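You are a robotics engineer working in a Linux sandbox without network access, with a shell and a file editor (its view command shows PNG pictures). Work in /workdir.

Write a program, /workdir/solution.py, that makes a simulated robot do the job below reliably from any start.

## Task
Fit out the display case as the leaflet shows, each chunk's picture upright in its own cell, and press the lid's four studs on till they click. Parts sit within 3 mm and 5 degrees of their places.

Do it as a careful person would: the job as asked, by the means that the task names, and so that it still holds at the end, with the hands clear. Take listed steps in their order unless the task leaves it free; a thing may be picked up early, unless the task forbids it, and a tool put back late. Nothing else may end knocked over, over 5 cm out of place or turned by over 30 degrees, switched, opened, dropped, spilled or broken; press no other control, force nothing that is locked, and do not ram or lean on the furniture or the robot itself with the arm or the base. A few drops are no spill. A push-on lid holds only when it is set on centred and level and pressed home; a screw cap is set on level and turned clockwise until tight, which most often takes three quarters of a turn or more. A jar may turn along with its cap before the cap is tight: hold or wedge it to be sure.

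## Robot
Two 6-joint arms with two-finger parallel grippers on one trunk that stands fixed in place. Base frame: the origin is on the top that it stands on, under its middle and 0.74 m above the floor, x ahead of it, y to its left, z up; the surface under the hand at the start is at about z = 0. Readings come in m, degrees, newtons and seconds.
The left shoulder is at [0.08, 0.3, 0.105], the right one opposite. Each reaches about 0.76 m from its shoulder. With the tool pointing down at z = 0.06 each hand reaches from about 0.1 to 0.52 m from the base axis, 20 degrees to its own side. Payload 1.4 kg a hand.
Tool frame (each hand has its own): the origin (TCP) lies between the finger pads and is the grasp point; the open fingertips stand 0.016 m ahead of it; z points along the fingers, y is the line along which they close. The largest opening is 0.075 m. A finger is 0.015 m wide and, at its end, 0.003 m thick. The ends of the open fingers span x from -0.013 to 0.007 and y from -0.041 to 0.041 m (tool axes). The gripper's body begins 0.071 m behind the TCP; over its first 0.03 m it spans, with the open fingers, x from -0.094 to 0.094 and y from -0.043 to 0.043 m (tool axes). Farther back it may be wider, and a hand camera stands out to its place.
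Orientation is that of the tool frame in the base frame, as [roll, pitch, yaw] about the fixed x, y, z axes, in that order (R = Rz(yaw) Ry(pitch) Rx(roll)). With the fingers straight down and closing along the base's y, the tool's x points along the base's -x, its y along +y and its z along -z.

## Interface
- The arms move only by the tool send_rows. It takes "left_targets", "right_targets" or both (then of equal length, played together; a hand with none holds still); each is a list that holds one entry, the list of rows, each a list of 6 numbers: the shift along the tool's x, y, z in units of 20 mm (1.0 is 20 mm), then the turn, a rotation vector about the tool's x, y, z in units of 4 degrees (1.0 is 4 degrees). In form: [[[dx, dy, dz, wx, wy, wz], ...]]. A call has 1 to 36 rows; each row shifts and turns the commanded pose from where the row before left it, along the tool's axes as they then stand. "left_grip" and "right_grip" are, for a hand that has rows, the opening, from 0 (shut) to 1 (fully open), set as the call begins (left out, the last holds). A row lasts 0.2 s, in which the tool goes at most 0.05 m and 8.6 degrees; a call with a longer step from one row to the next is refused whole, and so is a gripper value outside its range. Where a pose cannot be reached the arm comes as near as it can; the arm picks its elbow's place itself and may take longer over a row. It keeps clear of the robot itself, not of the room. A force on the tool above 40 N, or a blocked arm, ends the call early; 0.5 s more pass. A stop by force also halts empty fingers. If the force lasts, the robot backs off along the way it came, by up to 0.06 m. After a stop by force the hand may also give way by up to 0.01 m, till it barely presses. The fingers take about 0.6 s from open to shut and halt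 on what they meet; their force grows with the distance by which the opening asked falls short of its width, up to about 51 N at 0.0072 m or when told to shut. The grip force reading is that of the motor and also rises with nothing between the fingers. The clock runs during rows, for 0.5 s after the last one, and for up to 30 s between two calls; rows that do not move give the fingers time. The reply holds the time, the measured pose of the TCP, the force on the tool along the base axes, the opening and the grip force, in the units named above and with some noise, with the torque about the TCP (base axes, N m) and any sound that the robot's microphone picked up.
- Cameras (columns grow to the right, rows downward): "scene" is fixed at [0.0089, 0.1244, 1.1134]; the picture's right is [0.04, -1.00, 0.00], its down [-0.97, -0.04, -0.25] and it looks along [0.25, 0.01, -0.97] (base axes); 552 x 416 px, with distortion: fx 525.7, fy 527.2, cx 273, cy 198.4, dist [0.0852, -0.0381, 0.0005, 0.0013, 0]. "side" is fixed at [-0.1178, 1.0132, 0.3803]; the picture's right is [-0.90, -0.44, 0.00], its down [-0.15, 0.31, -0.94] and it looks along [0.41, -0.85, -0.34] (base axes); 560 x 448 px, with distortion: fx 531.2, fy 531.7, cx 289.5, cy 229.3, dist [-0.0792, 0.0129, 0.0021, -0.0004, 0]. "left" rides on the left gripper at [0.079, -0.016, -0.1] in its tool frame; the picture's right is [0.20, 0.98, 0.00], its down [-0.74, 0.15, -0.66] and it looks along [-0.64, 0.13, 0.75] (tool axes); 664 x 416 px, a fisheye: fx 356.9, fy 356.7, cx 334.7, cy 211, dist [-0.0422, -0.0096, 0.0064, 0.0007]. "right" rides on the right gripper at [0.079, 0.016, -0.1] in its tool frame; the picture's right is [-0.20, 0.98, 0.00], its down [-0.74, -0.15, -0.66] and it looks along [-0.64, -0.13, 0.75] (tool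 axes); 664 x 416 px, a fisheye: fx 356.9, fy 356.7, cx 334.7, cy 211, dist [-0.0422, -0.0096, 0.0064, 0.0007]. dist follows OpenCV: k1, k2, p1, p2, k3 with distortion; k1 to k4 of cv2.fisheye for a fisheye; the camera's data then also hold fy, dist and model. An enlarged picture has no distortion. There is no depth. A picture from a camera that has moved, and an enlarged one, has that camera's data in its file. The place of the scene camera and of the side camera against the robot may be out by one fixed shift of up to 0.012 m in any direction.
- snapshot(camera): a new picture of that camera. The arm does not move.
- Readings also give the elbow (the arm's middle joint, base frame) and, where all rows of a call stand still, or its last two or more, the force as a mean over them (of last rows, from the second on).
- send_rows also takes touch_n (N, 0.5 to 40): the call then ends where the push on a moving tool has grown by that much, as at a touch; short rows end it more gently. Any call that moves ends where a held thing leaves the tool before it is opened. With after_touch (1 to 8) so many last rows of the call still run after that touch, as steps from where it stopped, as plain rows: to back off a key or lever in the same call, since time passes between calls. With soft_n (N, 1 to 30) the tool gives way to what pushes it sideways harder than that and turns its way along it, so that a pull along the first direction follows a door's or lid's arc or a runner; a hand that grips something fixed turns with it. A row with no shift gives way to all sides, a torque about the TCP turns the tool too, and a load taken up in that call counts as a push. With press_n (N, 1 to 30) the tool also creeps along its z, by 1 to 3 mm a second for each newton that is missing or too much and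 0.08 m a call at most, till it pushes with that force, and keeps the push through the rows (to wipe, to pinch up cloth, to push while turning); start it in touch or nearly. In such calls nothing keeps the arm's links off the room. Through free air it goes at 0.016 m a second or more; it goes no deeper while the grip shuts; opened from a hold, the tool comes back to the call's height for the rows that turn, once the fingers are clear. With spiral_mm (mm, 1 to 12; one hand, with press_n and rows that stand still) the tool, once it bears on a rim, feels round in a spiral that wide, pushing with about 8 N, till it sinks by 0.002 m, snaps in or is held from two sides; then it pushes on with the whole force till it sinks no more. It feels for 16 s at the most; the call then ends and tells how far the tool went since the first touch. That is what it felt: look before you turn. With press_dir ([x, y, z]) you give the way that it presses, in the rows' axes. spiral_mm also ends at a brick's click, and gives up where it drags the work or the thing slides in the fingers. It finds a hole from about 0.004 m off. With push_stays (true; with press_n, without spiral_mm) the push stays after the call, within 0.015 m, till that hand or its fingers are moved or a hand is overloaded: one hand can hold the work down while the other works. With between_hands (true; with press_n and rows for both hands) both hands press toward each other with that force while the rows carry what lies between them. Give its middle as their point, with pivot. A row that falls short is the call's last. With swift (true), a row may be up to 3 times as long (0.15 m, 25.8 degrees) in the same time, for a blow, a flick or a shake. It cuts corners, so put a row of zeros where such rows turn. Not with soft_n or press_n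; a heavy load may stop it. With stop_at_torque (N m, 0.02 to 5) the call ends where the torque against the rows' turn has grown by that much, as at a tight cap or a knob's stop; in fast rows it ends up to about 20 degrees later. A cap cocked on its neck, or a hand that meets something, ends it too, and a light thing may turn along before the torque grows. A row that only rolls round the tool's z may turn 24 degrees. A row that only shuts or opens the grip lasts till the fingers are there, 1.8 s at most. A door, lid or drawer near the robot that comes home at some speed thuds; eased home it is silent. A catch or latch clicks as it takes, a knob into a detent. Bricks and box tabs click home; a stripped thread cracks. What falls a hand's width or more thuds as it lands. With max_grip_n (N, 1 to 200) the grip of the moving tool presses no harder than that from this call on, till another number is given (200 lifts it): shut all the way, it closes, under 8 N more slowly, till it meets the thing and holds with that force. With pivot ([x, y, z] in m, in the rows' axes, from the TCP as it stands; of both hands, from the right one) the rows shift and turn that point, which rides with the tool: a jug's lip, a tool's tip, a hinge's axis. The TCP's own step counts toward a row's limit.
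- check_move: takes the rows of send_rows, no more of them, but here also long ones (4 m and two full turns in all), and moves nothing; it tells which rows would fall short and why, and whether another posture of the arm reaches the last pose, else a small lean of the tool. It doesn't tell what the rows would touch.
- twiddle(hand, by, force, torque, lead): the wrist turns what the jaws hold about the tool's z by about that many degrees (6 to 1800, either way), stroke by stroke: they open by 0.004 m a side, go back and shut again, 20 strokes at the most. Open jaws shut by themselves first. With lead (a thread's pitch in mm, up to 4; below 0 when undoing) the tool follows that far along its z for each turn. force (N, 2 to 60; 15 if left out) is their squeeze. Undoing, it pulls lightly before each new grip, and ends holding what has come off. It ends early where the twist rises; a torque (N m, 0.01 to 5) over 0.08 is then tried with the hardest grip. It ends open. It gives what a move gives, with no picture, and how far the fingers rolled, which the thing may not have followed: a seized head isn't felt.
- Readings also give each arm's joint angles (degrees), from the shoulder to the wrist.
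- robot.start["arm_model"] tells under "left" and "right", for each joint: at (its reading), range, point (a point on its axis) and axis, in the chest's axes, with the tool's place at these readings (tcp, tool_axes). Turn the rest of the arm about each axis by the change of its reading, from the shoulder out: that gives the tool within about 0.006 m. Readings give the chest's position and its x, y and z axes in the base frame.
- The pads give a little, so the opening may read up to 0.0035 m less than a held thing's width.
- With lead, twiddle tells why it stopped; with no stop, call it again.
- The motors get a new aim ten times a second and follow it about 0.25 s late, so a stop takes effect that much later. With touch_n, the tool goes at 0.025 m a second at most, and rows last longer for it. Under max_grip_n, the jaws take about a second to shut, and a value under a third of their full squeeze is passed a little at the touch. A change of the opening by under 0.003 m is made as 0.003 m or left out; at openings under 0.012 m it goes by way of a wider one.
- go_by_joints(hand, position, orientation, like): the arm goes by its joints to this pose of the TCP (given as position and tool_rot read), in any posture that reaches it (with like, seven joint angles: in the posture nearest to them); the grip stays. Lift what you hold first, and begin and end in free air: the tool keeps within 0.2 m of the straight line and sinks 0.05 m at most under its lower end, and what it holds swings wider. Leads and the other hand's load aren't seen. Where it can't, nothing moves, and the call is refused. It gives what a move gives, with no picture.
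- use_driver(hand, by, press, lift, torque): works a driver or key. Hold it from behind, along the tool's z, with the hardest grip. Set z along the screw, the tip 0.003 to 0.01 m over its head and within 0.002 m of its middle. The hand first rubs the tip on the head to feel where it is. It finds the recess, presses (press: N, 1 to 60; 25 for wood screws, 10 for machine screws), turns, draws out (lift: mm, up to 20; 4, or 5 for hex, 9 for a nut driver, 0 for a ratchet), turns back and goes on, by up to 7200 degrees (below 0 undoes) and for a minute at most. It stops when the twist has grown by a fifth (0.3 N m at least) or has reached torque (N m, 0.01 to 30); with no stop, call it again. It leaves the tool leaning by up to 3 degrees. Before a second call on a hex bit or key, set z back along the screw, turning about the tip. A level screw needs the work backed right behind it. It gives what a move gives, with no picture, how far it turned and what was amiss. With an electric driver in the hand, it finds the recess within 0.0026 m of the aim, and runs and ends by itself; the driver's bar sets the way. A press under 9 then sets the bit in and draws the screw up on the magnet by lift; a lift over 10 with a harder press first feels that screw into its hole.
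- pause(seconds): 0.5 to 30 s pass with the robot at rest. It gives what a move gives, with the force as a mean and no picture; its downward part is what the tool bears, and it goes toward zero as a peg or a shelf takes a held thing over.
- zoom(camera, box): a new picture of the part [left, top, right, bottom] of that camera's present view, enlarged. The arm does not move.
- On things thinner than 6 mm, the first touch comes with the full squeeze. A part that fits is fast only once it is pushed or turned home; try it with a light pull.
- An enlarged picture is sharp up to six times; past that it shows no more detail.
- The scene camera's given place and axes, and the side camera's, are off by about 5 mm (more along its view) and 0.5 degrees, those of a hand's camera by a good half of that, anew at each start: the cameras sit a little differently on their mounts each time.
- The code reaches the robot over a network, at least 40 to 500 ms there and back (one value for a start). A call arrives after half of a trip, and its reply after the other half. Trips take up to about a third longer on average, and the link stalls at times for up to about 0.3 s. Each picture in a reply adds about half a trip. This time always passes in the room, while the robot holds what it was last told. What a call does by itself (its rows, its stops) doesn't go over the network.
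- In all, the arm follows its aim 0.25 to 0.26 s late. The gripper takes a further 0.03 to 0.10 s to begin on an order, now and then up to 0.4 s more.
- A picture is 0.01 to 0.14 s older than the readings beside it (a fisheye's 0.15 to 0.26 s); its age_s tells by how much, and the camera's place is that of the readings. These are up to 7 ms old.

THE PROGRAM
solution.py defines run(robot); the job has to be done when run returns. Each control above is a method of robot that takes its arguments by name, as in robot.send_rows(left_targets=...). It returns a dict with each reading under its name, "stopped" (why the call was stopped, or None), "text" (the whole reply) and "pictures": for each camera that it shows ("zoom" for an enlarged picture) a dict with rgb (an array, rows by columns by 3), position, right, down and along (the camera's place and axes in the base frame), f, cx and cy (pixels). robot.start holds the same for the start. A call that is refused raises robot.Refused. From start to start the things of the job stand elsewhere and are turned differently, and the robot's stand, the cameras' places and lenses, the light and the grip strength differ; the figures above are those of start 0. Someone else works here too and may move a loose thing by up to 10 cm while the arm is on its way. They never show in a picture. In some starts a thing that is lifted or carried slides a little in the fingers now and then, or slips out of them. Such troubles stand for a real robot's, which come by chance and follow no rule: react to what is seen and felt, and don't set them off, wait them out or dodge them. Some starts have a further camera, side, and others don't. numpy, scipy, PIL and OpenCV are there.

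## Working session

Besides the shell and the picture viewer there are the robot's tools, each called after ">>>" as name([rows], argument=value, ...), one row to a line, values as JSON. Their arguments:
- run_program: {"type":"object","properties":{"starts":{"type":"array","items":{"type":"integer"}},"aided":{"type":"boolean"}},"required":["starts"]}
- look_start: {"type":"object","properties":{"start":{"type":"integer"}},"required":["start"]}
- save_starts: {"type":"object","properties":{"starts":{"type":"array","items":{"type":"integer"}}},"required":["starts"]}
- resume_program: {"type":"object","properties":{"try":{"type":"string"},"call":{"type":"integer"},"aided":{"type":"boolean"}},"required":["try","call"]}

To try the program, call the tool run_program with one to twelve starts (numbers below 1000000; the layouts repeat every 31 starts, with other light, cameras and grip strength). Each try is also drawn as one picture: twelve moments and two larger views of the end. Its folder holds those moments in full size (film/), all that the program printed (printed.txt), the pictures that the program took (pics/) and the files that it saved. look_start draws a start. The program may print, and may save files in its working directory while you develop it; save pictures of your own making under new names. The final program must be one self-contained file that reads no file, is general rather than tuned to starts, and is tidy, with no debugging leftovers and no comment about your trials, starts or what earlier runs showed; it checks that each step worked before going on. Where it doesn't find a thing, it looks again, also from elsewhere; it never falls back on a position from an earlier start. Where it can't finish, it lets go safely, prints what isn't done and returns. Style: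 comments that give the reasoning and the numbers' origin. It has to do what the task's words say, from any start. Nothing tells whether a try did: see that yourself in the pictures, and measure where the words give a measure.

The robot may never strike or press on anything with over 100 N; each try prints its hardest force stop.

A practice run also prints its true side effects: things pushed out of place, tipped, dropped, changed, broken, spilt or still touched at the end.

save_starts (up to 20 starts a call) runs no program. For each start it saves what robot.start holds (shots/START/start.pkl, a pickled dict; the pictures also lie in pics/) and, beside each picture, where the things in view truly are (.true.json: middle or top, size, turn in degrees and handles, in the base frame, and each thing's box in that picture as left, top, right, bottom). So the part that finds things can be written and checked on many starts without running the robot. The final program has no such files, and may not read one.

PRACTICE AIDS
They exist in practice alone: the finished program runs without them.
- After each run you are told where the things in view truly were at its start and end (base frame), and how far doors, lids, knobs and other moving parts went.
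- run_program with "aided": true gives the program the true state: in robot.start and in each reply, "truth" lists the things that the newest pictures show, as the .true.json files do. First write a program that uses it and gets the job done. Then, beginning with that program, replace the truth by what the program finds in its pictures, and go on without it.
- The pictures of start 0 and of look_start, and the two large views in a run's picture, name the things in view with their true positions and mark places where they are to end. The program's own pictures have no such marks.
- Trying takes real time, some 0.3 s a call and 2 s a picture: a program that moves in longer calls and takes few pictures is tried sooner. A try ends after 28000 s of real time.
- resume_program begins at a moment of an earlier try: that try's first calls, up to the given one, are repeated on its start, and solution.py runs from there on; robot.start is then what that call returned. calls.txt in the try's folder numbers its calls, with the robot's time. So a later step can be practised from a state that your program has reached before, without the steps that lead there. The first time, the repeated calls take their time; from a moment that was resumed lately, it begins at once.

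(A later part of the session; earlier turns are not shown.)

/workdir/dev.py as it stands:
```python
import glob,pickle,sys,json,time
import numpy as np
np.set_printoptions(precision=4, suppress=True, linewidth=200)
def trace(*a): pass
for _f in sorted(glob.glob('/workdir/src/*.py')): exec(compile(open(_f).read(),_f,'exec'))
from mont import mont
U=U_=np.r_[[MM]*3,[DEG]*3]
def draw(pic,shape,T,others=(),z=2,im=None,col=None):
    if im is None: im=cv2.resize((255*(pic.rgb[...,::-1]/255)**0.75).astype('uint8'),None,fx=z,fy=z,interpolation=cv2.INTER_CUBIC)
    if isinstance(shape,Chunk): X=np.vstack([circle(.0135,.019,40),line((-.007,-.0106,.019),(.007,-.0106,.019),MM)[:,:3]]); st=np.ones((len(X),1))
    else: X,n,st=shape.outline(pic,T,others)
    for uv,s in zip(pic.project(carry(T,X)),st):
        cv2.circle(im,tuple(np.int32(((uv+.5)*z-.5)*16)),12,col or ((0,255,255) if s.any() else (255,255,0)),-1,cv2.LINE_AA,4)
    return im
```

```bash
cd /workdir && cat src/10_geom.py src/50_kin.py src/55_hand.py; cat exp/trace.py; cat exp/e15.py; cat exp/raw.py; cat sm.sh lg.sh cn.sh
```

```text
import contextlib
import copy
import functools
import itertools

import cv2
import numpy as np
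from scipy.optimize import linprog
from scipy.spatial import ConvexHull

MM = 0.001
DEG = np.pi / 180
UP = np.array([0.0, 0.0, 1.0])


# ---------------------------------------------------------------- poses
# A pose is a 4 x 4 matrix; a small change of one is six numbers, shift then turn.

def turn(vector):
    return cv2.Rodrigues(np.asarray(vector, float))[0]


def turn_vector(R):
    return cv2.Rodrigues(np.ascontiguousarray(R))[0].ravel()


def pose(place=(0, 0, 0), R=None):
    T = np.eye(4)
    T[:3, 3] = place
    if R is not None:
        T[:3, :3] = R
    return T


def standing(x, y, yaw=0.0, z=0.0):
    """Pose of an upright thing."""
    return pose((x, y, z), turn(UP * yaw))


def yaw_of(T):
    return np.arctan2(T[1, 0], T[0, 0])


def lean_of(T):
    return np.arccos(np.clip(T[2, 2], -1, 1))


def wrap(angle):
    return (angle + np.pi) % (2 * np.pi) - np.pi


def inverse(T):
    return pose(-T[:3, :3].T @ T[:3, 3], T[:3, :3].T)


def carry(T, points):
    return np.asarray(points, float) @ T[:3, :3].T + T[:3, 3]


def shifted(T, by):
    return T + pose(by) - np.eye(4)


def nudge(six):
    return pose(six[:3], turn(six[3:]))


def as_six(T):
    return np.r_[T[:3, 3], turn_vector(T[:3, :3])]


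def apart(A, B):
    """Shift and turn, in the outer frame, that take pose A to pose B."""
    return np.r_[B[:3, 3] - A[:3, 3], turn_vector(B[:3, :3] @ A[:3, :3].T)]


def advanced(T, six):
    return pose(T[:3, 3] + six[:3], turn(six[3:]) @ T[:3, :3])


def adjoint(T):
    """Takes a small change in T's own frame to the same change in the outer frame."""
    R = T[:3, :3]
    return np.block([[R, np.cross(T[:3, 3], R.T).T], [np.zeros((3, 3)), R]])


def spread(shift, angle):
    """Covariance of a pose from its standard deviations (one or three of each kind)."""
    return np.diag(np.r_[np.ones(3) * shift, np.ones(3) * angle] ** 2)


def in_own_axes(T, cov):
    """A covariance along the outer frame's axes, restated along those of T."""
    A = adjoint(pose(R=T[:3, :3]))
    return A.T @ cov @ A


def unit(v):
    return v / (np.linalg.norm(v, axis=-1, keepdims=True) + 1e-12)


def length(v):
    return float(np.linalg.norm(v))


# ---------------------------------------------------------------- the arm's kinematics
# Lengths and ranges are those of robot.start["arm_model"]. My six joints: swing about the
# upright, three pitches (shoulder, elbow, wrist), the wrist's sideways lean, and the roll.

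BASES = {"left": np.array([0.06, 0.3, 0.105]), "right": np.array([0.06, -0.3, 0.105])}
SHOULDER, UPPER_ARM, FOREARM, FOREARM_BEND, WRIST_LINK = 0.02, 0.264, 0.2522, 13.76 * DEG, 0.074
WRIST_TO_TCP = np.array([0.0445, 0.0, 0.166])
LOWEST = np.array([-148, -88, 2, -88, -88, -118]) * DEG
HIGHEST = np.array([148, 118, 175, 88, 88, 118]) * DEG


def about(axis, angles):
    """Rotation matrices about x, y or z (0, 1, 2) for an array of angles."""
    R = np.zeros(np.shape(angles) + (3, 3))
    i, j = (axis + 1) % 3, (axis + 2) % 3
    R[..., axis, axis] = 1
    R[..., i, i] = R[..., j, j] = np.cos(angles)
    R[..., j, i] = np.sin(angles)
    R[..., i, j] = -R[..., j, i]
    return R


def skeleton(side, q):
    """Shoulder, elbow, forearm's end and wrist centre (... x 4 x 3) at joint angles q (... x 6)."""
    pitch = np.cumsum(q[..., 1:4], -1) - [0, FOREARM_BEND, 0]
    links = np.stack([np.sin(pitch), 0 * pitch, np.cos(pitch)], -1) * [[UPPER_ARM], [FOREARM], [WRIST_LINK]]
    points = np.cumsum(np.concatenate([0 * links[..., :1, :] + [SHOULDER, 0, 0], links], -2), -2)
    return BASES[side] + points @ about(2, -q[..., 0])


def tool_pose(side, q):
    T = np.zeros(q.shape[:-1] + (4, 4))
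    T[..., :3, :3] = about(2, q[..., 0]) @ about(1, q[..., 1:4].sum(-1)) @ about(0, q[..., 4]) @ about(2, q[..., 5])
    T[..., :3, 3] = skeleton(side, q)[..., 3, :] + T[..., :3, :3] @ WRIST_TO_TCP
    T[..., 3, 3] = 1
    return T


def joints_for(side, T, beyond=np.nan):
    """Joint angles, elbow up, for tool poses (... x 4 x 4). Past the arm's length, the cosine of its bend is beyond."""
    wrist = T[..., :3, 3] - T[..., :3, :3] @ WRIST_TO_TCP - BASES[side]
    swing = np.arctan2(wrist[..., 1], wrist[..., 0])
    R = about(2, -swing) @ T[..., :3, :3]
    pitch = np.arctan2(R[..., 0, 2], R[..., 2, 2]) % (2 * np.pi)
    lean = -np.arcsin(np.clip(R[..., 1, 2], -1, 1))
    roll = np.arctan2(R[..., 1, 0], R[..., 1, 1])
    out = np.hypot(wrist[..., 0], wrist[..., 1]) - SHOULDER - WRIST_LINK * np.sin(pitch)
    up = wrist[..., 2] - WRIST_LINK * np.cos(pitch)
    cosine = (out ** 2 + up ** 2 - UPPER_ARM ** 2 - FOREARM ** 2) / (2 * UPPER_ARM * FOREARM)
    bend = np.arccos(np.where(np.abs(cosine) < 1, cosine, beyond))
    shoulder = np.arctan2(out, up) - np.arctan2(FOREARM * np.sin(bend), UPPER_ARM + FOREARM * np.cos(bend))
    elbow = bend + FOREARM_BEND
    return np.stack([swing, shoulder, elbow, pitch - shoulder - elbow, lean, roll], -1)


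# ---------------------------------------------------------------- the hand
# Tool frame, millimetres. A finger's edge toward the camera is straight; the other one slants.
# Each level: z, x of the slanting edge, thickness.

FINGER_LEVELS = [(15.5, -5.5, 3), (-12, -31, 8), (-34, -51, 17), (-47, -92, 23), (-55, -92, 26)]
FINGER_EDGE, WIDEST = 7, 0.075
MOUNTS = {"left": nudge([0.079, -0.016, -0.1, -0.5997, -0.488, 1.3039]),        # the cameras, as designed
          "right": nudge([0.079, 0.016, -0.1, -0.515, -0.6326, 1.69])}


def finger_corners(gap, side, extra=0.0):
    """A finger's four corners at each level, grown by extra millimetres."""
    inner = gap / 2 / MM
    return np.array([box((x - 1.4 * extra, FINGER_EDGE + extra),
                         (side * (inner - extra / 2), side * (inner + thickness + extra)), (z + extra,))
                     for z, x, thickness in FINGER_LEVELS])


@functools.lru_cache(None)
def hand_shape(gap):
    pieces = [box((-95, 10), (-50, 50), (-86, -51)), box((-75, -14), (-30, 30), (-190, -86)),
              box((66, 104), (-34, 34), (-128, -93)), box((-14, 70), (-22, 22), (-140, -105))]
    for side in -1, 1:
        levels = finger_corners(gap, side, 1.2)
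        pieces += [np.vstack(pair) for pair in zip(levels, levels[1:])]
    return Shape([(points, HIDING) for points in pieces])


def hand_balls(side, gap):
    """The hand as balls (x, y, z, radius): bare points on the fingers' ends, with room to spare elsewhere."""
    balls = [(0.085, MOUNTS[side][1, 3], -0.11, 0.019), (0.05, 0, -0.12, 0.016), (0.015, 0, -0.125, 0.016)]
    balls += [(x, y, -0.069, 0.024) for x in (-0.08, -0.043, -0.006) for y in (-0.033, 0, 0.033)]
    balls += [(-0.0445, 0, z, 0.036) for z in (-0.11, -0.14, -0.17)]
    for finger in -1, 1:
        levels = finger_corners(gap, finger)
        for k, radius, count in (0, 0.0, 7), (1, 2 * MM, 3), (2, 5 * MM, 3):
            points = np.linspace(levels[k], levels[k + 1], count)[k > 0:].reshape(-1, 3)
            balls += [(*point, radius) for point in points]
    return np.array(balls)


def limb_balls(side, q):
    """Upper arm, forearm and wrist motors as balls: centres (... x n x 3) and radii."""
    joints = skeleton(side, q)
    motor = joints[..., 3, :] + (about(2, q[..., 0]) @ about(1, q[..., 1:4].sum(-1)))[..., 0] * -0.065
    shares = np.array([(1 - far, far, 0) for far in (0.2, 0.4, 0.6, 0.8, 1)] + [(0, 1 - far, far) for far in (0.3, 0.65, 1)])
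    centres = [shares @ joints[..., :3, :], motor[..., None, :], (motor + joints[..., 2, :] - joints[..., 3, :])[..., None, :]]
    return np.concatenate(centres, -2), np.array([0.034, 0.036, 0.036, 0.04, 0.07, 0.06, 0.05, 0.045, 0.045, 0.025])


class FingerOutline:
    """The open fingers as their own camera sees them; fitting it tells how the camera sits on the hand."""

    roughness = Shape.roughness

    def __init__(self, gap):
        g = gap / 2 / MM
        strokes = [((7, g + 20.34, -42), (7, g + 10.32, -18)), ((7, g + 6.81, -7), (7, g + 3.44, 12)),
                   ((7, g + 2.2, 15.48), (7, g + 0.5, 15.48)), ((-10.32, g, 10), (-38.51, g + 1.5, -22))]
        one = np.vstack([line(np.array(a) * MM, np.array(b) * MM, pitch * MM)
                         for (a, b), pitch in zip(strokes, (1.9, 1.4, 0.4, 1.9))])
        self.edges = np.vstack([one, one * [1, -1, 1, 1, -1, 1]])
        self.steps = np.outer(np.repeat([1, -1], len(one)), [-0.05, -0.2, 0.6])

    def outline(self, picture, T, others):
        _, uv, normal = edge_pixels(picture, T, self.edges)
        keep = picture.inside(uv)
        return self.edges[keep, :3], normal[keep], self.steps[keep]


import pickle, time, os
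LIMIT=3300
np.set_printoptions(precision=2, suppress=True, linewidth=250)
U_=np.r_[[MM]*3,[DEG]*3]
_st={'n':0,'t0':time.time(),'calls':0,'pics':[]}
def log(*a):
    with open('log.txt','a') as f: print('%4d %3d'%(time.time()-_st['t0'],_st['calls']),*a,file=f)
def trace(kind,*a):
    if time.time()-_st['t0']>LIMIT: raise TimeoutError('too long')
    if kind=='reply':
        a[0].reply=a[1]; P=_st.setdefault('P',{}); N={t['name'][:3]:np.r_[np.array(t['centre'])/MM,t['yaw']] for t in a[1].get('truth') or [] if 'chunk' in t['name'] or 'case' in t['name']}
        D={k:(v-P[k]).round().astype(int).tolist() for k,v in N.items() if k in P and np.abs(v-P[k]).max()>0.5}; P.update(N)
        if len(D)>2 and max(np.abs(v).max() for v in D.values())>1: log('JOLT',str(D).replace("'","").replace(', ',','))
    elif kind=='send':
        side,n,opt,r=a; _st['calls']+=1; _st['truth']=r.get('truth',_st.get('truth'))
        extra=[l for l in r['text'].split('\n') if not l.startswith(('left_','right_','clock','chest','left joints','right joints'))]
        log('  send',side[0],n,{k:(round(v,2) if isinstance(v,float) else v) for k,v in opt.items() if k!='press_dir'},np.array(r[side+'_position'])/MM,'F',r.get(side+'_mean force',r[side+'_contact_force']),'gap',r[side+'_finger_gap'],r['stopped'] or '',*extra)
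    elif kind=='overview':
        job,m=a; d=dict(m.__dict__); d['rgb']=np.clip(m.rgb,0,255).astype('uint8')
        pickle.dump({'start':job.robot.start,'q':[x.q for x in job.arms],'mos':d,'mat':job.mat},open('over.pkl','wb'))
    elif kind=='setback':
        dump(a[1])
        import traceback; log('SETBACK#%d'%_st['dumps'],a[0],'@',' '.join(f.name for f in traceback.extract_tb(__import__('sys').exc_info()[2])[1:]))
    elif kind=='left':
        job,part,seat=a; t=''
        c=tr('disp'); key=part.name[:5] if part not in job.studs+[job.lid] else 'press' if part in job.studs else 'clear'
        key='red' if key.startswith('red') else key
        if c and tr(key):
            C=standing(*c[0][0][:2],c[0][1]*DEG)@inverse(job.case.T)@part.site.T@seat; b=min(tr(key),key=lambda x:length(x[0]-C[:3,3]))
            t='TRUE %s yaw %.0f tilt %s'%((carry(inverse(C),b[0])/MM).round(1),(b[1]-yaw_of(C)/DEG+90)%180-90,b[2])
        log('LEFT',part.name,(as_six(inverse(seat)@inverse(part.site.T)@part.T)/U_).round(1),'max %.1f'%(np.abs(job.off_seat(part,seat)).max()/MM),t)
    elif kind=='found':
        job,t=a
        if t.handled: log('FOUND',t.name,[k for k in ('upright','flat','on_side','on_bevel','on_head','cornered') if getattr(t,k,0) is t.lie],carry(t.T,t.shape.middle)/MM,'z',t.T[:3,2],'x',t.T[:3,0],'TRUE',sorted(tr(t.name[:3] if t not in job.studs else 'press'),key=lambda x:length(x[0]-t.T[:3,3]))[:1])
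    elif kind=='measured':
        job,thing,cam,fit,doubt=a; arm=cam.parent
        if arm in job.arms:
            with open('meas.pkl','ab') as f: pickle.dump(dict(n=_st['n'],name=thing.name,side=arm.side,q=arm.q,load=arm.load and arm.load.name,held=job.hand_of(thing) is arm,parent=getattr(thing.parent,'name',None),G=fit.T,info=fit.information,pull=fit.pull,guess=inverse(cam.T)@thing.T,doubt=doubt,T=thing.T,cam=cam.local,err=arm.error.copy(),truth=_st.get('truth'),share=fit.share,F=arm.reply[arm.side+'_contact_force']),f)
    elif kind=='picture':
        _st['calls']+=1; a[0].n=len(_st['pics']); _st['pics'].append(0)
    elif kind=='fit':
        thing,pics,guess,cov,fit,others=a; _st['n']+=1
        log('  fit#%d'%_st['n'],thing.name,pics[0].camera,len(pics),'share %.2f n %d'%(fit.share,fit.count),'d',as_six(inverse(guess)@fit.T)/U_,'sd',np.sqrt(np.diag(fit.cov))/U_)
        ims=[]
        for pic in pics:
            im=np.ascontiguousarray((255*(np.clip(pic.rgb[...,::-1],0,255)/255)**0.75).astype('uint8'))
            for T,col in ((guess,(0,0,255)),(fit.T,(0,255,255))):
                if isinstance(thing.shape,Chunk): X=np.vstack([circle(.0135,.019,30),line((-.007,-.0106,.019),(.007,-.0106,.019),2*MM)[:,:3]])
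                else: X=thing.shape.outline(pic,T,others)[0] if T is fit.T else thing.shape.corners
                for uv in pic.project(carry(T,X)): cv2.circle(im,tuple(np.int32(np.clip(uv,-1e4,1e4)*16)),9,col,-1,cv2.LINE_AA,4)
            if pic.width>700:
                c=np.clip(pic.project(fit.T[:3,3]).astype(int)-[300,220],0,[pic.width-600,pic.height-440]); im=im[c[1]:c[1]+440,c[0]:c[0]+600]
            ims.append(cv2.imencode('.jpg',im,[1,88])[1])
        with open('fits.pkl','ab') as f: pickle.dump((_st['n'],thing.name,ims,[getattr(p,'n',0) if p.width<700 else -1 for p in pics],guess,fit.T,cov,[({k:getattr(getattr(s,'knob',s),k) for k in ('faces','materials','middle','radius')} if s is not LID else None,T) for s,T in others if length(carry(T,s.middle)-fit.T[:3,3])<s.radius+thing.shape.radius+.15],fit.share),f)
    else: log(kind,*a)
def dump(job):
    M=job.belief.members; idx=lambda m: None if m is None else -1 if m is job.belief else M.index(m)
    S=[{k:(idx(v) if k in('parent','load') else v) for k,v in m.__dict__.items() if k in('parent','load','local','error','q','gap','known','fitted','command','reading','handled','shunned')} for m in M]
    for s,m in zip(S,M):
        if getattr(m,'lie',None): s['lie_name']=[k for k in ('upright','flat','on_side','on_bevel','on_head','cornered') if getattr(m,k,0) is m.lie][0]
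    _st['dumps']=_st.get('dumps',0)+1
    pickle.dump({'S':S,'cov':job.belief.cov,'mat':job.mat,'truth':_st.get('truth')},open('state%d.pkl'%_st['dumps'],'wb'))
def tr(name): return [(t['centre'],t['yaw'],t['tilt']) for t in _st['truth'] or [] if t['name'].startswith(name)]
# lid cycles
import traceback
VAR=['B']
def lay_on(self, arm, seat):
    for size in np.array([1.5, 2, 2.5, 3.5]) * MM:
        self.line_up(arm, seat, PIN_TOP - RIM + 6 * MM, 1.2 * MM)
        arm.move(self.tool_at(self.lid, seat, PIN_TOP - RIM + 2 * MM), free=False)
        if VAR[0]!='C' or size>1.6*MM: arm.send(self.wiggle(arm, size, 36, sink=8 * MM))
        trace("shallow", as_six(inverse(seat) @ inverse(self.case.T) @ self.lid.T) / U_)
        if VAR[0]!='A': self.press(arm, 4)
        trace("pressed", as_six(inverse(seat) @ inverse(self.case.T) @ self.lid.T) / U_)
        if self.height_over(self.lid, seat) > 3.3 * MM or VAR[0]=='A':
            self.press(arm, 4, self.wiggle(arm, 1.5 * MM, 18))
        self.see_both(arm)
        trace("after wiggle", as_six(inverse(seat) @ inverse(self.case.T) @ self.lid.T) / U_)
        if self.height_over(self.lid, seat) < 3.3 * MM:
            return
        arm.move(shifted(arm.T, 0.02 * UP), step=0.008)
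        self.see_both(arm)
    raise Setback("the lid did not go down over its pins")
Job.lay_on=lay_on
_close=Job.close_case
def close_case(self):
    for v in 'BCBCAB':
        VAR[0]=v; log('VARIANT',v)
        self.persist(self.lift_lid); _close(self)
        if time.time()-_st['t0']>2700: break
Job.close_case=close_case
LIMIT=4500
import traceback
_run=run
def verdict(robot):
    T=robot.snapshot(camera='scene').get('truth') or []
    c=[t for t in T if t['name'].startswith('disp')]
    if not c: return log('END no case in view')
    C=standing(*c[0]['centre'][:2],c[0]['yaw']*DEG); out=[]
    for k,col in enumerate(CHUNKS):
        for t in T:
            if t['name'].startswith(col):
                d=carry(inverse(C),np.array(t['centre']))[:2]-[(k%4-1.5)*CELL_PITCH,(0.5-k//4)*ROW_PITCH]
                out.append('%s %.1f/%d'%(col[:2],length(d)/MM,(t['yaw']-c[0]['yaw']+180)%360-180))
    log('END',*out)
def run(robot):
    try: _run(robot); verdict(robot); log('DONE')
    except Exception: log(traceback.format_exc())
import numpy as np
from scipy.spatial.transform import Rotation as Rot
CH='red yellow blue pink green black orange purple'.split()
def truth(robot):
    T=robot.snapshot(camera='scene')['truth']+robot.snapshot(camera='left')['truth']
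    c=[t for t in T if t['name'].startswith('disp')][0]; R=Rot.from_euler('z',c['yaw'],degrees=True).as_matrix()
    D={t['name'].split()[0]:np.array(t['centre'])*1000 for t in T}
    return 'case',np.array(c['centre'])*1000,c['yaw'],c['tilt'],'chunks',[D[k][:2].round().astype(int).tolist() for k in ('red','pink','green','purple') if k in D]
def run(robot):
    r=robot.start
    def show(t,r,tr=True): print(t,np.round(np.array(r['left_position'])*1000,1),r['left_tool_rot'],r['left_contact_force'],r['left_ft_torque'],r['left_finger_gap'],r.get('heard') or '',(r.get('stopped') or '')[:60],r['clock'],*(truth(robot) if tr else ()))
    show('start',r)
    R=Rot.from_euler('xyz',r['left_tool_rot'],degrees=True).as_matrix()
    d=list(R.T@[0,0,-1]); still=[[[0]*6]*7]
    def press(f,n=7,tr=True,**k): r=robot.send_rows(left_targets=[[[0]*6]*n],press_n=f,press_dir=d,**k); show(f,r,tr); return r
#!/bin/bash
# sm.sh run-prefix : setbacks etc.
for d in runs/$1*; do echo "== $(basename $d) $(grep -h ' END ' $d/log.txt | sed 's/.*END//; s/ [a-z][a-z] / /g')"; grep -h "SETBACK\|heard: [^s]\|Error\|passed its limit\|left the tool${2:+\\|$2}" $d/log.txt | sed 's/  */ /g; s/send \(.\) .*gap [0-9.]*/\1/; s/; the commanded.*//; s/(the readings.*//; s/install //; s/stopped in row.*hand)://' | cut -c1-130 | awk '{k=$0; sub(/^ *[0-9]+ [0-9]+ (SETBACK#[0-9]+)?/,"",k); if(k!=p)print; p=k}' | head -${3:-12}; done
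#!/bin/bash
# lg.sh run from-pattern [n] [width]  (F=1 shows fits)
sed -n "/$2/,\$p" runs/$1/log.txt | grep -v "in hand\|^ *[~^]*$\|^    [a-z]\|${F:+XXXX}fit#" | sed 's/ sd .*//; s/  */ /g; s/_grip//; s/stopped in row \([0-9]*\) ([a-z]* hand): the force on the tool changed.*/RESET\1/' | cut -c1-${4:-150} | head -${3:-60}
#!/bin/bash
# cn.sh run logcall -> number in calls.txt
awk -v n=$2 '$4!="check_move"{c++} c==n{print; exit}' runs/$1/calls.txt
```

```bash
cd /workdir && cat solution.py | head -80; cat stiff.py; cat exp/e16.py
```

```text
import numpy as np
from scipy.spatial.transform import Rotation as Rot
CH='red yellow blue pink green black orange purple'.split()
def truth(robot):
    T=robot.snapshot(camera='scene')['truth']+robot.snapshot(camera='left')['truth']
    c=[t for t in T if t['name'].startswith('disp')][0]; R=Rot.from_euler('z',c['yaw'],degrees=True).as_matrix()
    D={t['name'].split()[0]:np.array(t['centre'])*1000 for t in T}
    return 'case',np.array(c['centre'])*1000,c['yaw'],c['tilt'],'chunks',[D[k][:2].round().astype(int).tolist() for k in ('red','pink','green','purple') if k in D]
def run(robot):
    r=robot.start
    def show(t,r,tr=True): print(t,np.round(np.array(r['left_position'])*1000,1),r['left_tool_rot'],r['left_contact_force'],r['left_ft_torque'],r['left_finger_gap'],r.get('heard') or '',(r.get('stopped') or '')[:60],r['clock'],*(truth(robot) if tr else ()))
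    show('start',r)
    R=Rot.from_euler('xyz',r['left_tool_rot'],degrees=True).as_matrix()
    d=list(R.T@[0,0,-1]); still=[[[0]*6]*7]
    def press(f,n=7,tr=True,**k): r=robot.send_rows(left_targets=[[[0]*6]*n],press_n=f,press_dir=d,**k); show(f,r,tr); return r
    def mv(v,n=1,tr=False,**k):
        r=robot.send_rows(left_targets=[[list(R.T@np.array(v)/20/n)+[0]*3]*n+[[0]*6]*2],**k); return r
    def st(t,r):
        T=r['truth']; D={x['name'].split()[0]:(np.array(x['centre'])*1000).round().astype(int).tolist() for x in T}
        print(t,np.round(np.array(r['left_position'])*1000,1),r['left_contact_force'],r.get('heard') or '',[D.get(k) for k in ('display','clear')],[D.get(k,[0,0])[:2] for k in ('red','pink','green','purple')])
    robot.snapshot(camera='left')
    for rep,side in enumerate(([0,0],[0,0],[0,-1],[0,1],[1,0],[-1,0])):
        st('down',mv(side+[-5],3)); st('open',mv([0,0,0],3,left_grip=0.5)); st('shut',mv([0,0,0],3,left_grip=0)); st('up',mv([-side[0],-side[1],5],3))
from dev import *
import glob
np.set_printoptions(precision=2,suppress=True,linewidth=220)
def jac(side,q):
    T,*N=tool_pose(side,q+np.vstack([np.zeros(6),1e-5*np.eye(6)])); return np.array([apart(T,n) for n in N]).T/1e-5
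for f in sorted(glob.glob('runs/054_*/stiff.pkl')):
    D=pickle.load(open(f,'rb')); E=[];Tq=[]
    for d in D:
        e=joints_for(d['side'],d['cmd'])-d['q']; t=-jac(d['side'],d['q']).T@np.r_[d['F'],d['M']]; E.append(e); Tq.append(t)
        if '104' in f and d['n']<3: print(d['n'],d['d'],'F',np.array(d['F']),'e',e/DEG,'tau',t,'moved',apart([x for x in D if x['n']==d['n']][0]['read'],d['read'])/np.r_[[MM]*3,[DEG]*3],d['stop'] or '')
    E,Tq=np.array(E),np.array(Tq)
    k=(E*Tq).sum(0)/(E*E).sum(0); print(f,'kp',k,'resid',(Tq-k*E).std(0),'range',np.abs(Tq).max(0))
# joint stiffness
import traceback
def run(robot):
    try:
        job=Job(robot); job.calibrate_scene_camera(job.lenses["scene"]); job.persist(job.survey)
        stud=job.studs[0]; spots,c=job.free_spots(stud); rng=np.random.default_rng(1); out=[]; n=0
        for s in rng.permutation(len(spots)):
            arm=job.arms[n%2]; g=stud.lie.grips[rng.integers(len(stud.lie.grips))]; T=spots[s]@g
            if abs(180-lean_of(T)/DEG)>21 or job.rate(stud,arm,T[None],0.02,0)[0]>0.3: continue
            if job.clearance(arm,joints_for(arm.side,shifted(T,0.04*UP)[None]),0)[0]<0.035 or not job.may_go(arm,T): continue
            job.travel(arm,joints_for(arm.side,over(T,0.02)),0); arm.move(shifted(T,6*MM*UP)); job.press(arm,2)
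            base=arm.command
            for d in (0,3,6,10,15,20,10,3,0):
                goal=shifted(base,-d*MM*UP); stop=arm.send([advanced(arm.command,k/4*apart(arm.command,goal)) for k in (1,2,3,4,4,4,4)])
                r=arm.reply; out.append(dict(n=n,d=d,side=arm.side,cmd=goal,read=arm.reading,q=arm.q,F=r[arm.side+'_contact_force'],M=r[arm.side+'_ft_torque'],stop=stop,J=r[arm.side+'_joint angles']))
                if stop or arm.bearing>24 and d<20: break
            arm.command=arm.reading if stop else arm.command
            arm.withdraw(0.03); n+=1
            pickle.dump(out,open('stiff.pkl','wb'))
            if n==6: break
        log('DONE')
    except Exception: log(traceback.format_exc())
```

```bash
cd /workdir && export OMP_NUM_THREADS=1 PYTHONPATH=.:$PYTHONPATH && python stiff.py | cut -c1-230; cat exp/e5.py
```

```text
0 0 F [1.  0.8 3.2] e [0. 0. 0. 0. 0. 0.] tau [-0.26  1.29  1.08  0.21 -0.24  0.05] moved [0. 0. 0. 0. 0. 0.] 
0 3 F [0.8 3.7 9.1] e [-0.12  0.18  0.18 -0.39 -0.4  -0.05] tau [-1.43  3.56  2.64  0.29 -0.38  0.06] moved [ 0.   -0.2  -0.4  -0.38 -0.13  0.1 ] 
0 6 F [-0.2  5.2 12.9] e [-0.11  0.6   0.09 -0.52 -0.51  0.01] tau [-2.08  4.93  3.35  0.16 -0.47  0.04] moved [-0.1  -0.6  -0.8  -0.41 -0.34  0.16] 
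0 10 F [-2.   6.2 16.4] e [-0.26  0.87  0.32 -1.12 -0.81  0.02] tau [-2.57  6.11  3.73 -0.19 -0.57 -0.03] moved [-0.5  -0.5  -1.5  -0.72 -0.35  0.33] 
0 15 F [-4.2  8.2 23.3] e [-0.46  1.28  0.45 -1.69 -1.3  -0.02] tau [-3.49  8.53  4.84 -0.59 -0.85 -0.11] moved [-0.9  -0.5  -2.4  -1.2  -0.52  0.53] 
0 20 F [-5.6  9.6 26.9] e [-0.64  1.4   0.62 -2.52 -1.78 -0.2 ] tau [-4.1   9.74  5.31 -0.85 -0.96 -0.17] moved [-2.5  -1.1  -5.   -1.82 -0.24  0.58] 
0 10 F [-2.4  6.9 16.3] e [-0.52  0.6   0.44 -1.23 -1.49 -0.16] tau [-2.88  6.06  3.66 -0.23 -0.48 -0.04] moved [-0.4  -0.4  -1.7  -1.45 -0.4   0.47] 
0 3 F [-2.   1.1  5.6] e [-0.15  0.05  0.34 -0.54 -0.49 -0.12] tau [-0.55  1.95  0.82 -0.39 -0.25 -0.08] moved [ 0.1  -0.2  -0.4  -0.5  -0.07  0.07] 
0 0 F [0.3 0.6 3.3] e [-0.08 -0.05 -0.01  0.02 -0.29 -0.1 ] tau [-0.22  1.27  0.88  0.05 -0.24  0.01] moved [ 0.1  -0.2   0.1  -0.28 -0.1  -0.  ] 
1 0 F [-0.2 -0.7 -0.1] e [ 0.01  0.02 -0.02 -0.01 -0.    0.01] tau [ 0.14 -0.02 -0.02  0.   -0.13  0.  ] moved [0. 0. 0. 0. 0. 0.] 
1 3 F [ 1.  -0.3  0.5] e [-0.32  0.11  0.04 -0.06  0.01 -0.32] tau [ 0.04  0.17  0.47  0.25  0.02 -0.05] moved [ 0.6   1.   -2.5  -0.02 -0.1   0.  ] 
1 6 F [-1.2 -0.4  0.7] e [-0.27  0.08  0.02 -0.    0.01 -0.26] tau [ 0.1   0.03 -0.2  -0.25 -0.1   0.05] moved [ 0.6   0.8  -5.7  -0.02 -0.1   0.  ] 
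1 10 F [-2.6 -2.5 16.9] e [-0.15  0.36  0.45 -0.92  0.2  -0.15] tau [ 0.52  2.68  3.14 -0.52  0.14  0.1 ] moved [-0.1   1.2  -7.    0.22  0.05 -0.  ] 
1 15 F [-3.8 -3.3 28.1] e [-0.15  0.68  0.73 -2.02  0.17 -0.17] tau [ 0.69  4.41  5.26 -0.86  0.39  0.16] moved [-2.3   1.8  -9.9   0.34  0.53 -0.02] 
2 0 F [0.3 0.4 4.3] e [ 0.  0.  0.  0.  0. -0.] tau [-0.17  1.41  0.91 -0.11  0.17 -0.  ] moved [0. 0. 0. 0. 0. 0.] 
2 3 F [ 1.3 -2.2 11.7] e [ 0.07  0.2   0.21 -0.45  0.22  0.07] tau [ 0.41  4.03  3.23  0.26  0.07 -0.03] moved [-0.2   0.4  -0.8   0.2  -0.09  0.01] 
2 6 F [ 1.  -1.7 16. ] e [ 0.12  0.46  0.41 -0.87  0.5   0.14] tau [ 0.32  5.39  3.96  0.02  0.21 -0.01] moved [-0.1   0.9  -1.3   0.42 -0.28  0.02] 
2 10 F [-0.5 -2.9 23.2] e [ 0.2   0.91  0.44 -1.17  0.76  0.23] tau [ 0.95  7.68  5.31 -0.28  0.07  0.07] moved [-0.2   1.3  -2.4   0.53 -0.57  0.04] 
2 15 F [-2.2 -2.4 27.6] e [ 0.16  1.19  0.7  -2.21  0.75  0.27] tau [ 1.1   8.84  5.55 -0.86  0.07  0.16] moved [-2.    2.8  -4.4   0.81 -0.16  0.11] 
runs/054_start104/stiff.pkl kp [299.99 436.27 420.34  15.57  26.38  10.02] resid [0.85 1.06 1.07 0.22 0.16 0.07] range [4.1  9.74 5.82 0.86 0.96 0.17]
runs/054_start117/stiff.pkl kp [ 53.96 404.37 333.21   6.77  26.31   4.28] resid [0.27 0.97 0.87 0.17 0.12 0.03] range [0.91 6.7  7.38 0.65 0.44 0.08]
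runs/054_start118/stiff.pkl kp [362.68 429.96 392.51   7.39  31.    10.93] resid [0.6  1.05 1.15 0.32 0.14 0.04] range [3.41 9.18 6.01 0.82 0.76 0.11]
import traceback
_run=run
def verdict(robot):
    T=robot.snapshot(camera='scene').get('truth') or []
    c=[t for t in T if t['name'].startswith('disp')]
    if not c: return log('END no case in view')
    C=standing(*c[0]['centre'][:2],c[0]['yaw']*DEG); out=[]
    for k,col in enumerate(CHUNKS):
        for t in T:
            if t['name'].startswith(col):
                d=carry(inverse(C),np.array(t['centre']))[:2]-[(k%4-1.5)*CELL_PITCH,(0.5-k//4)*ROW_PITCH]
                out.append('%s %.1f/%d'%(col[:2],length(d)/MM,(t['yaw']-c[0]['yaw']+180)%360-180))
    log('END',*out)
def run(robot):
    try: _run(robot); verdict(robot); log('DONE')
    except Exception: log(traceback.format_exc())
```

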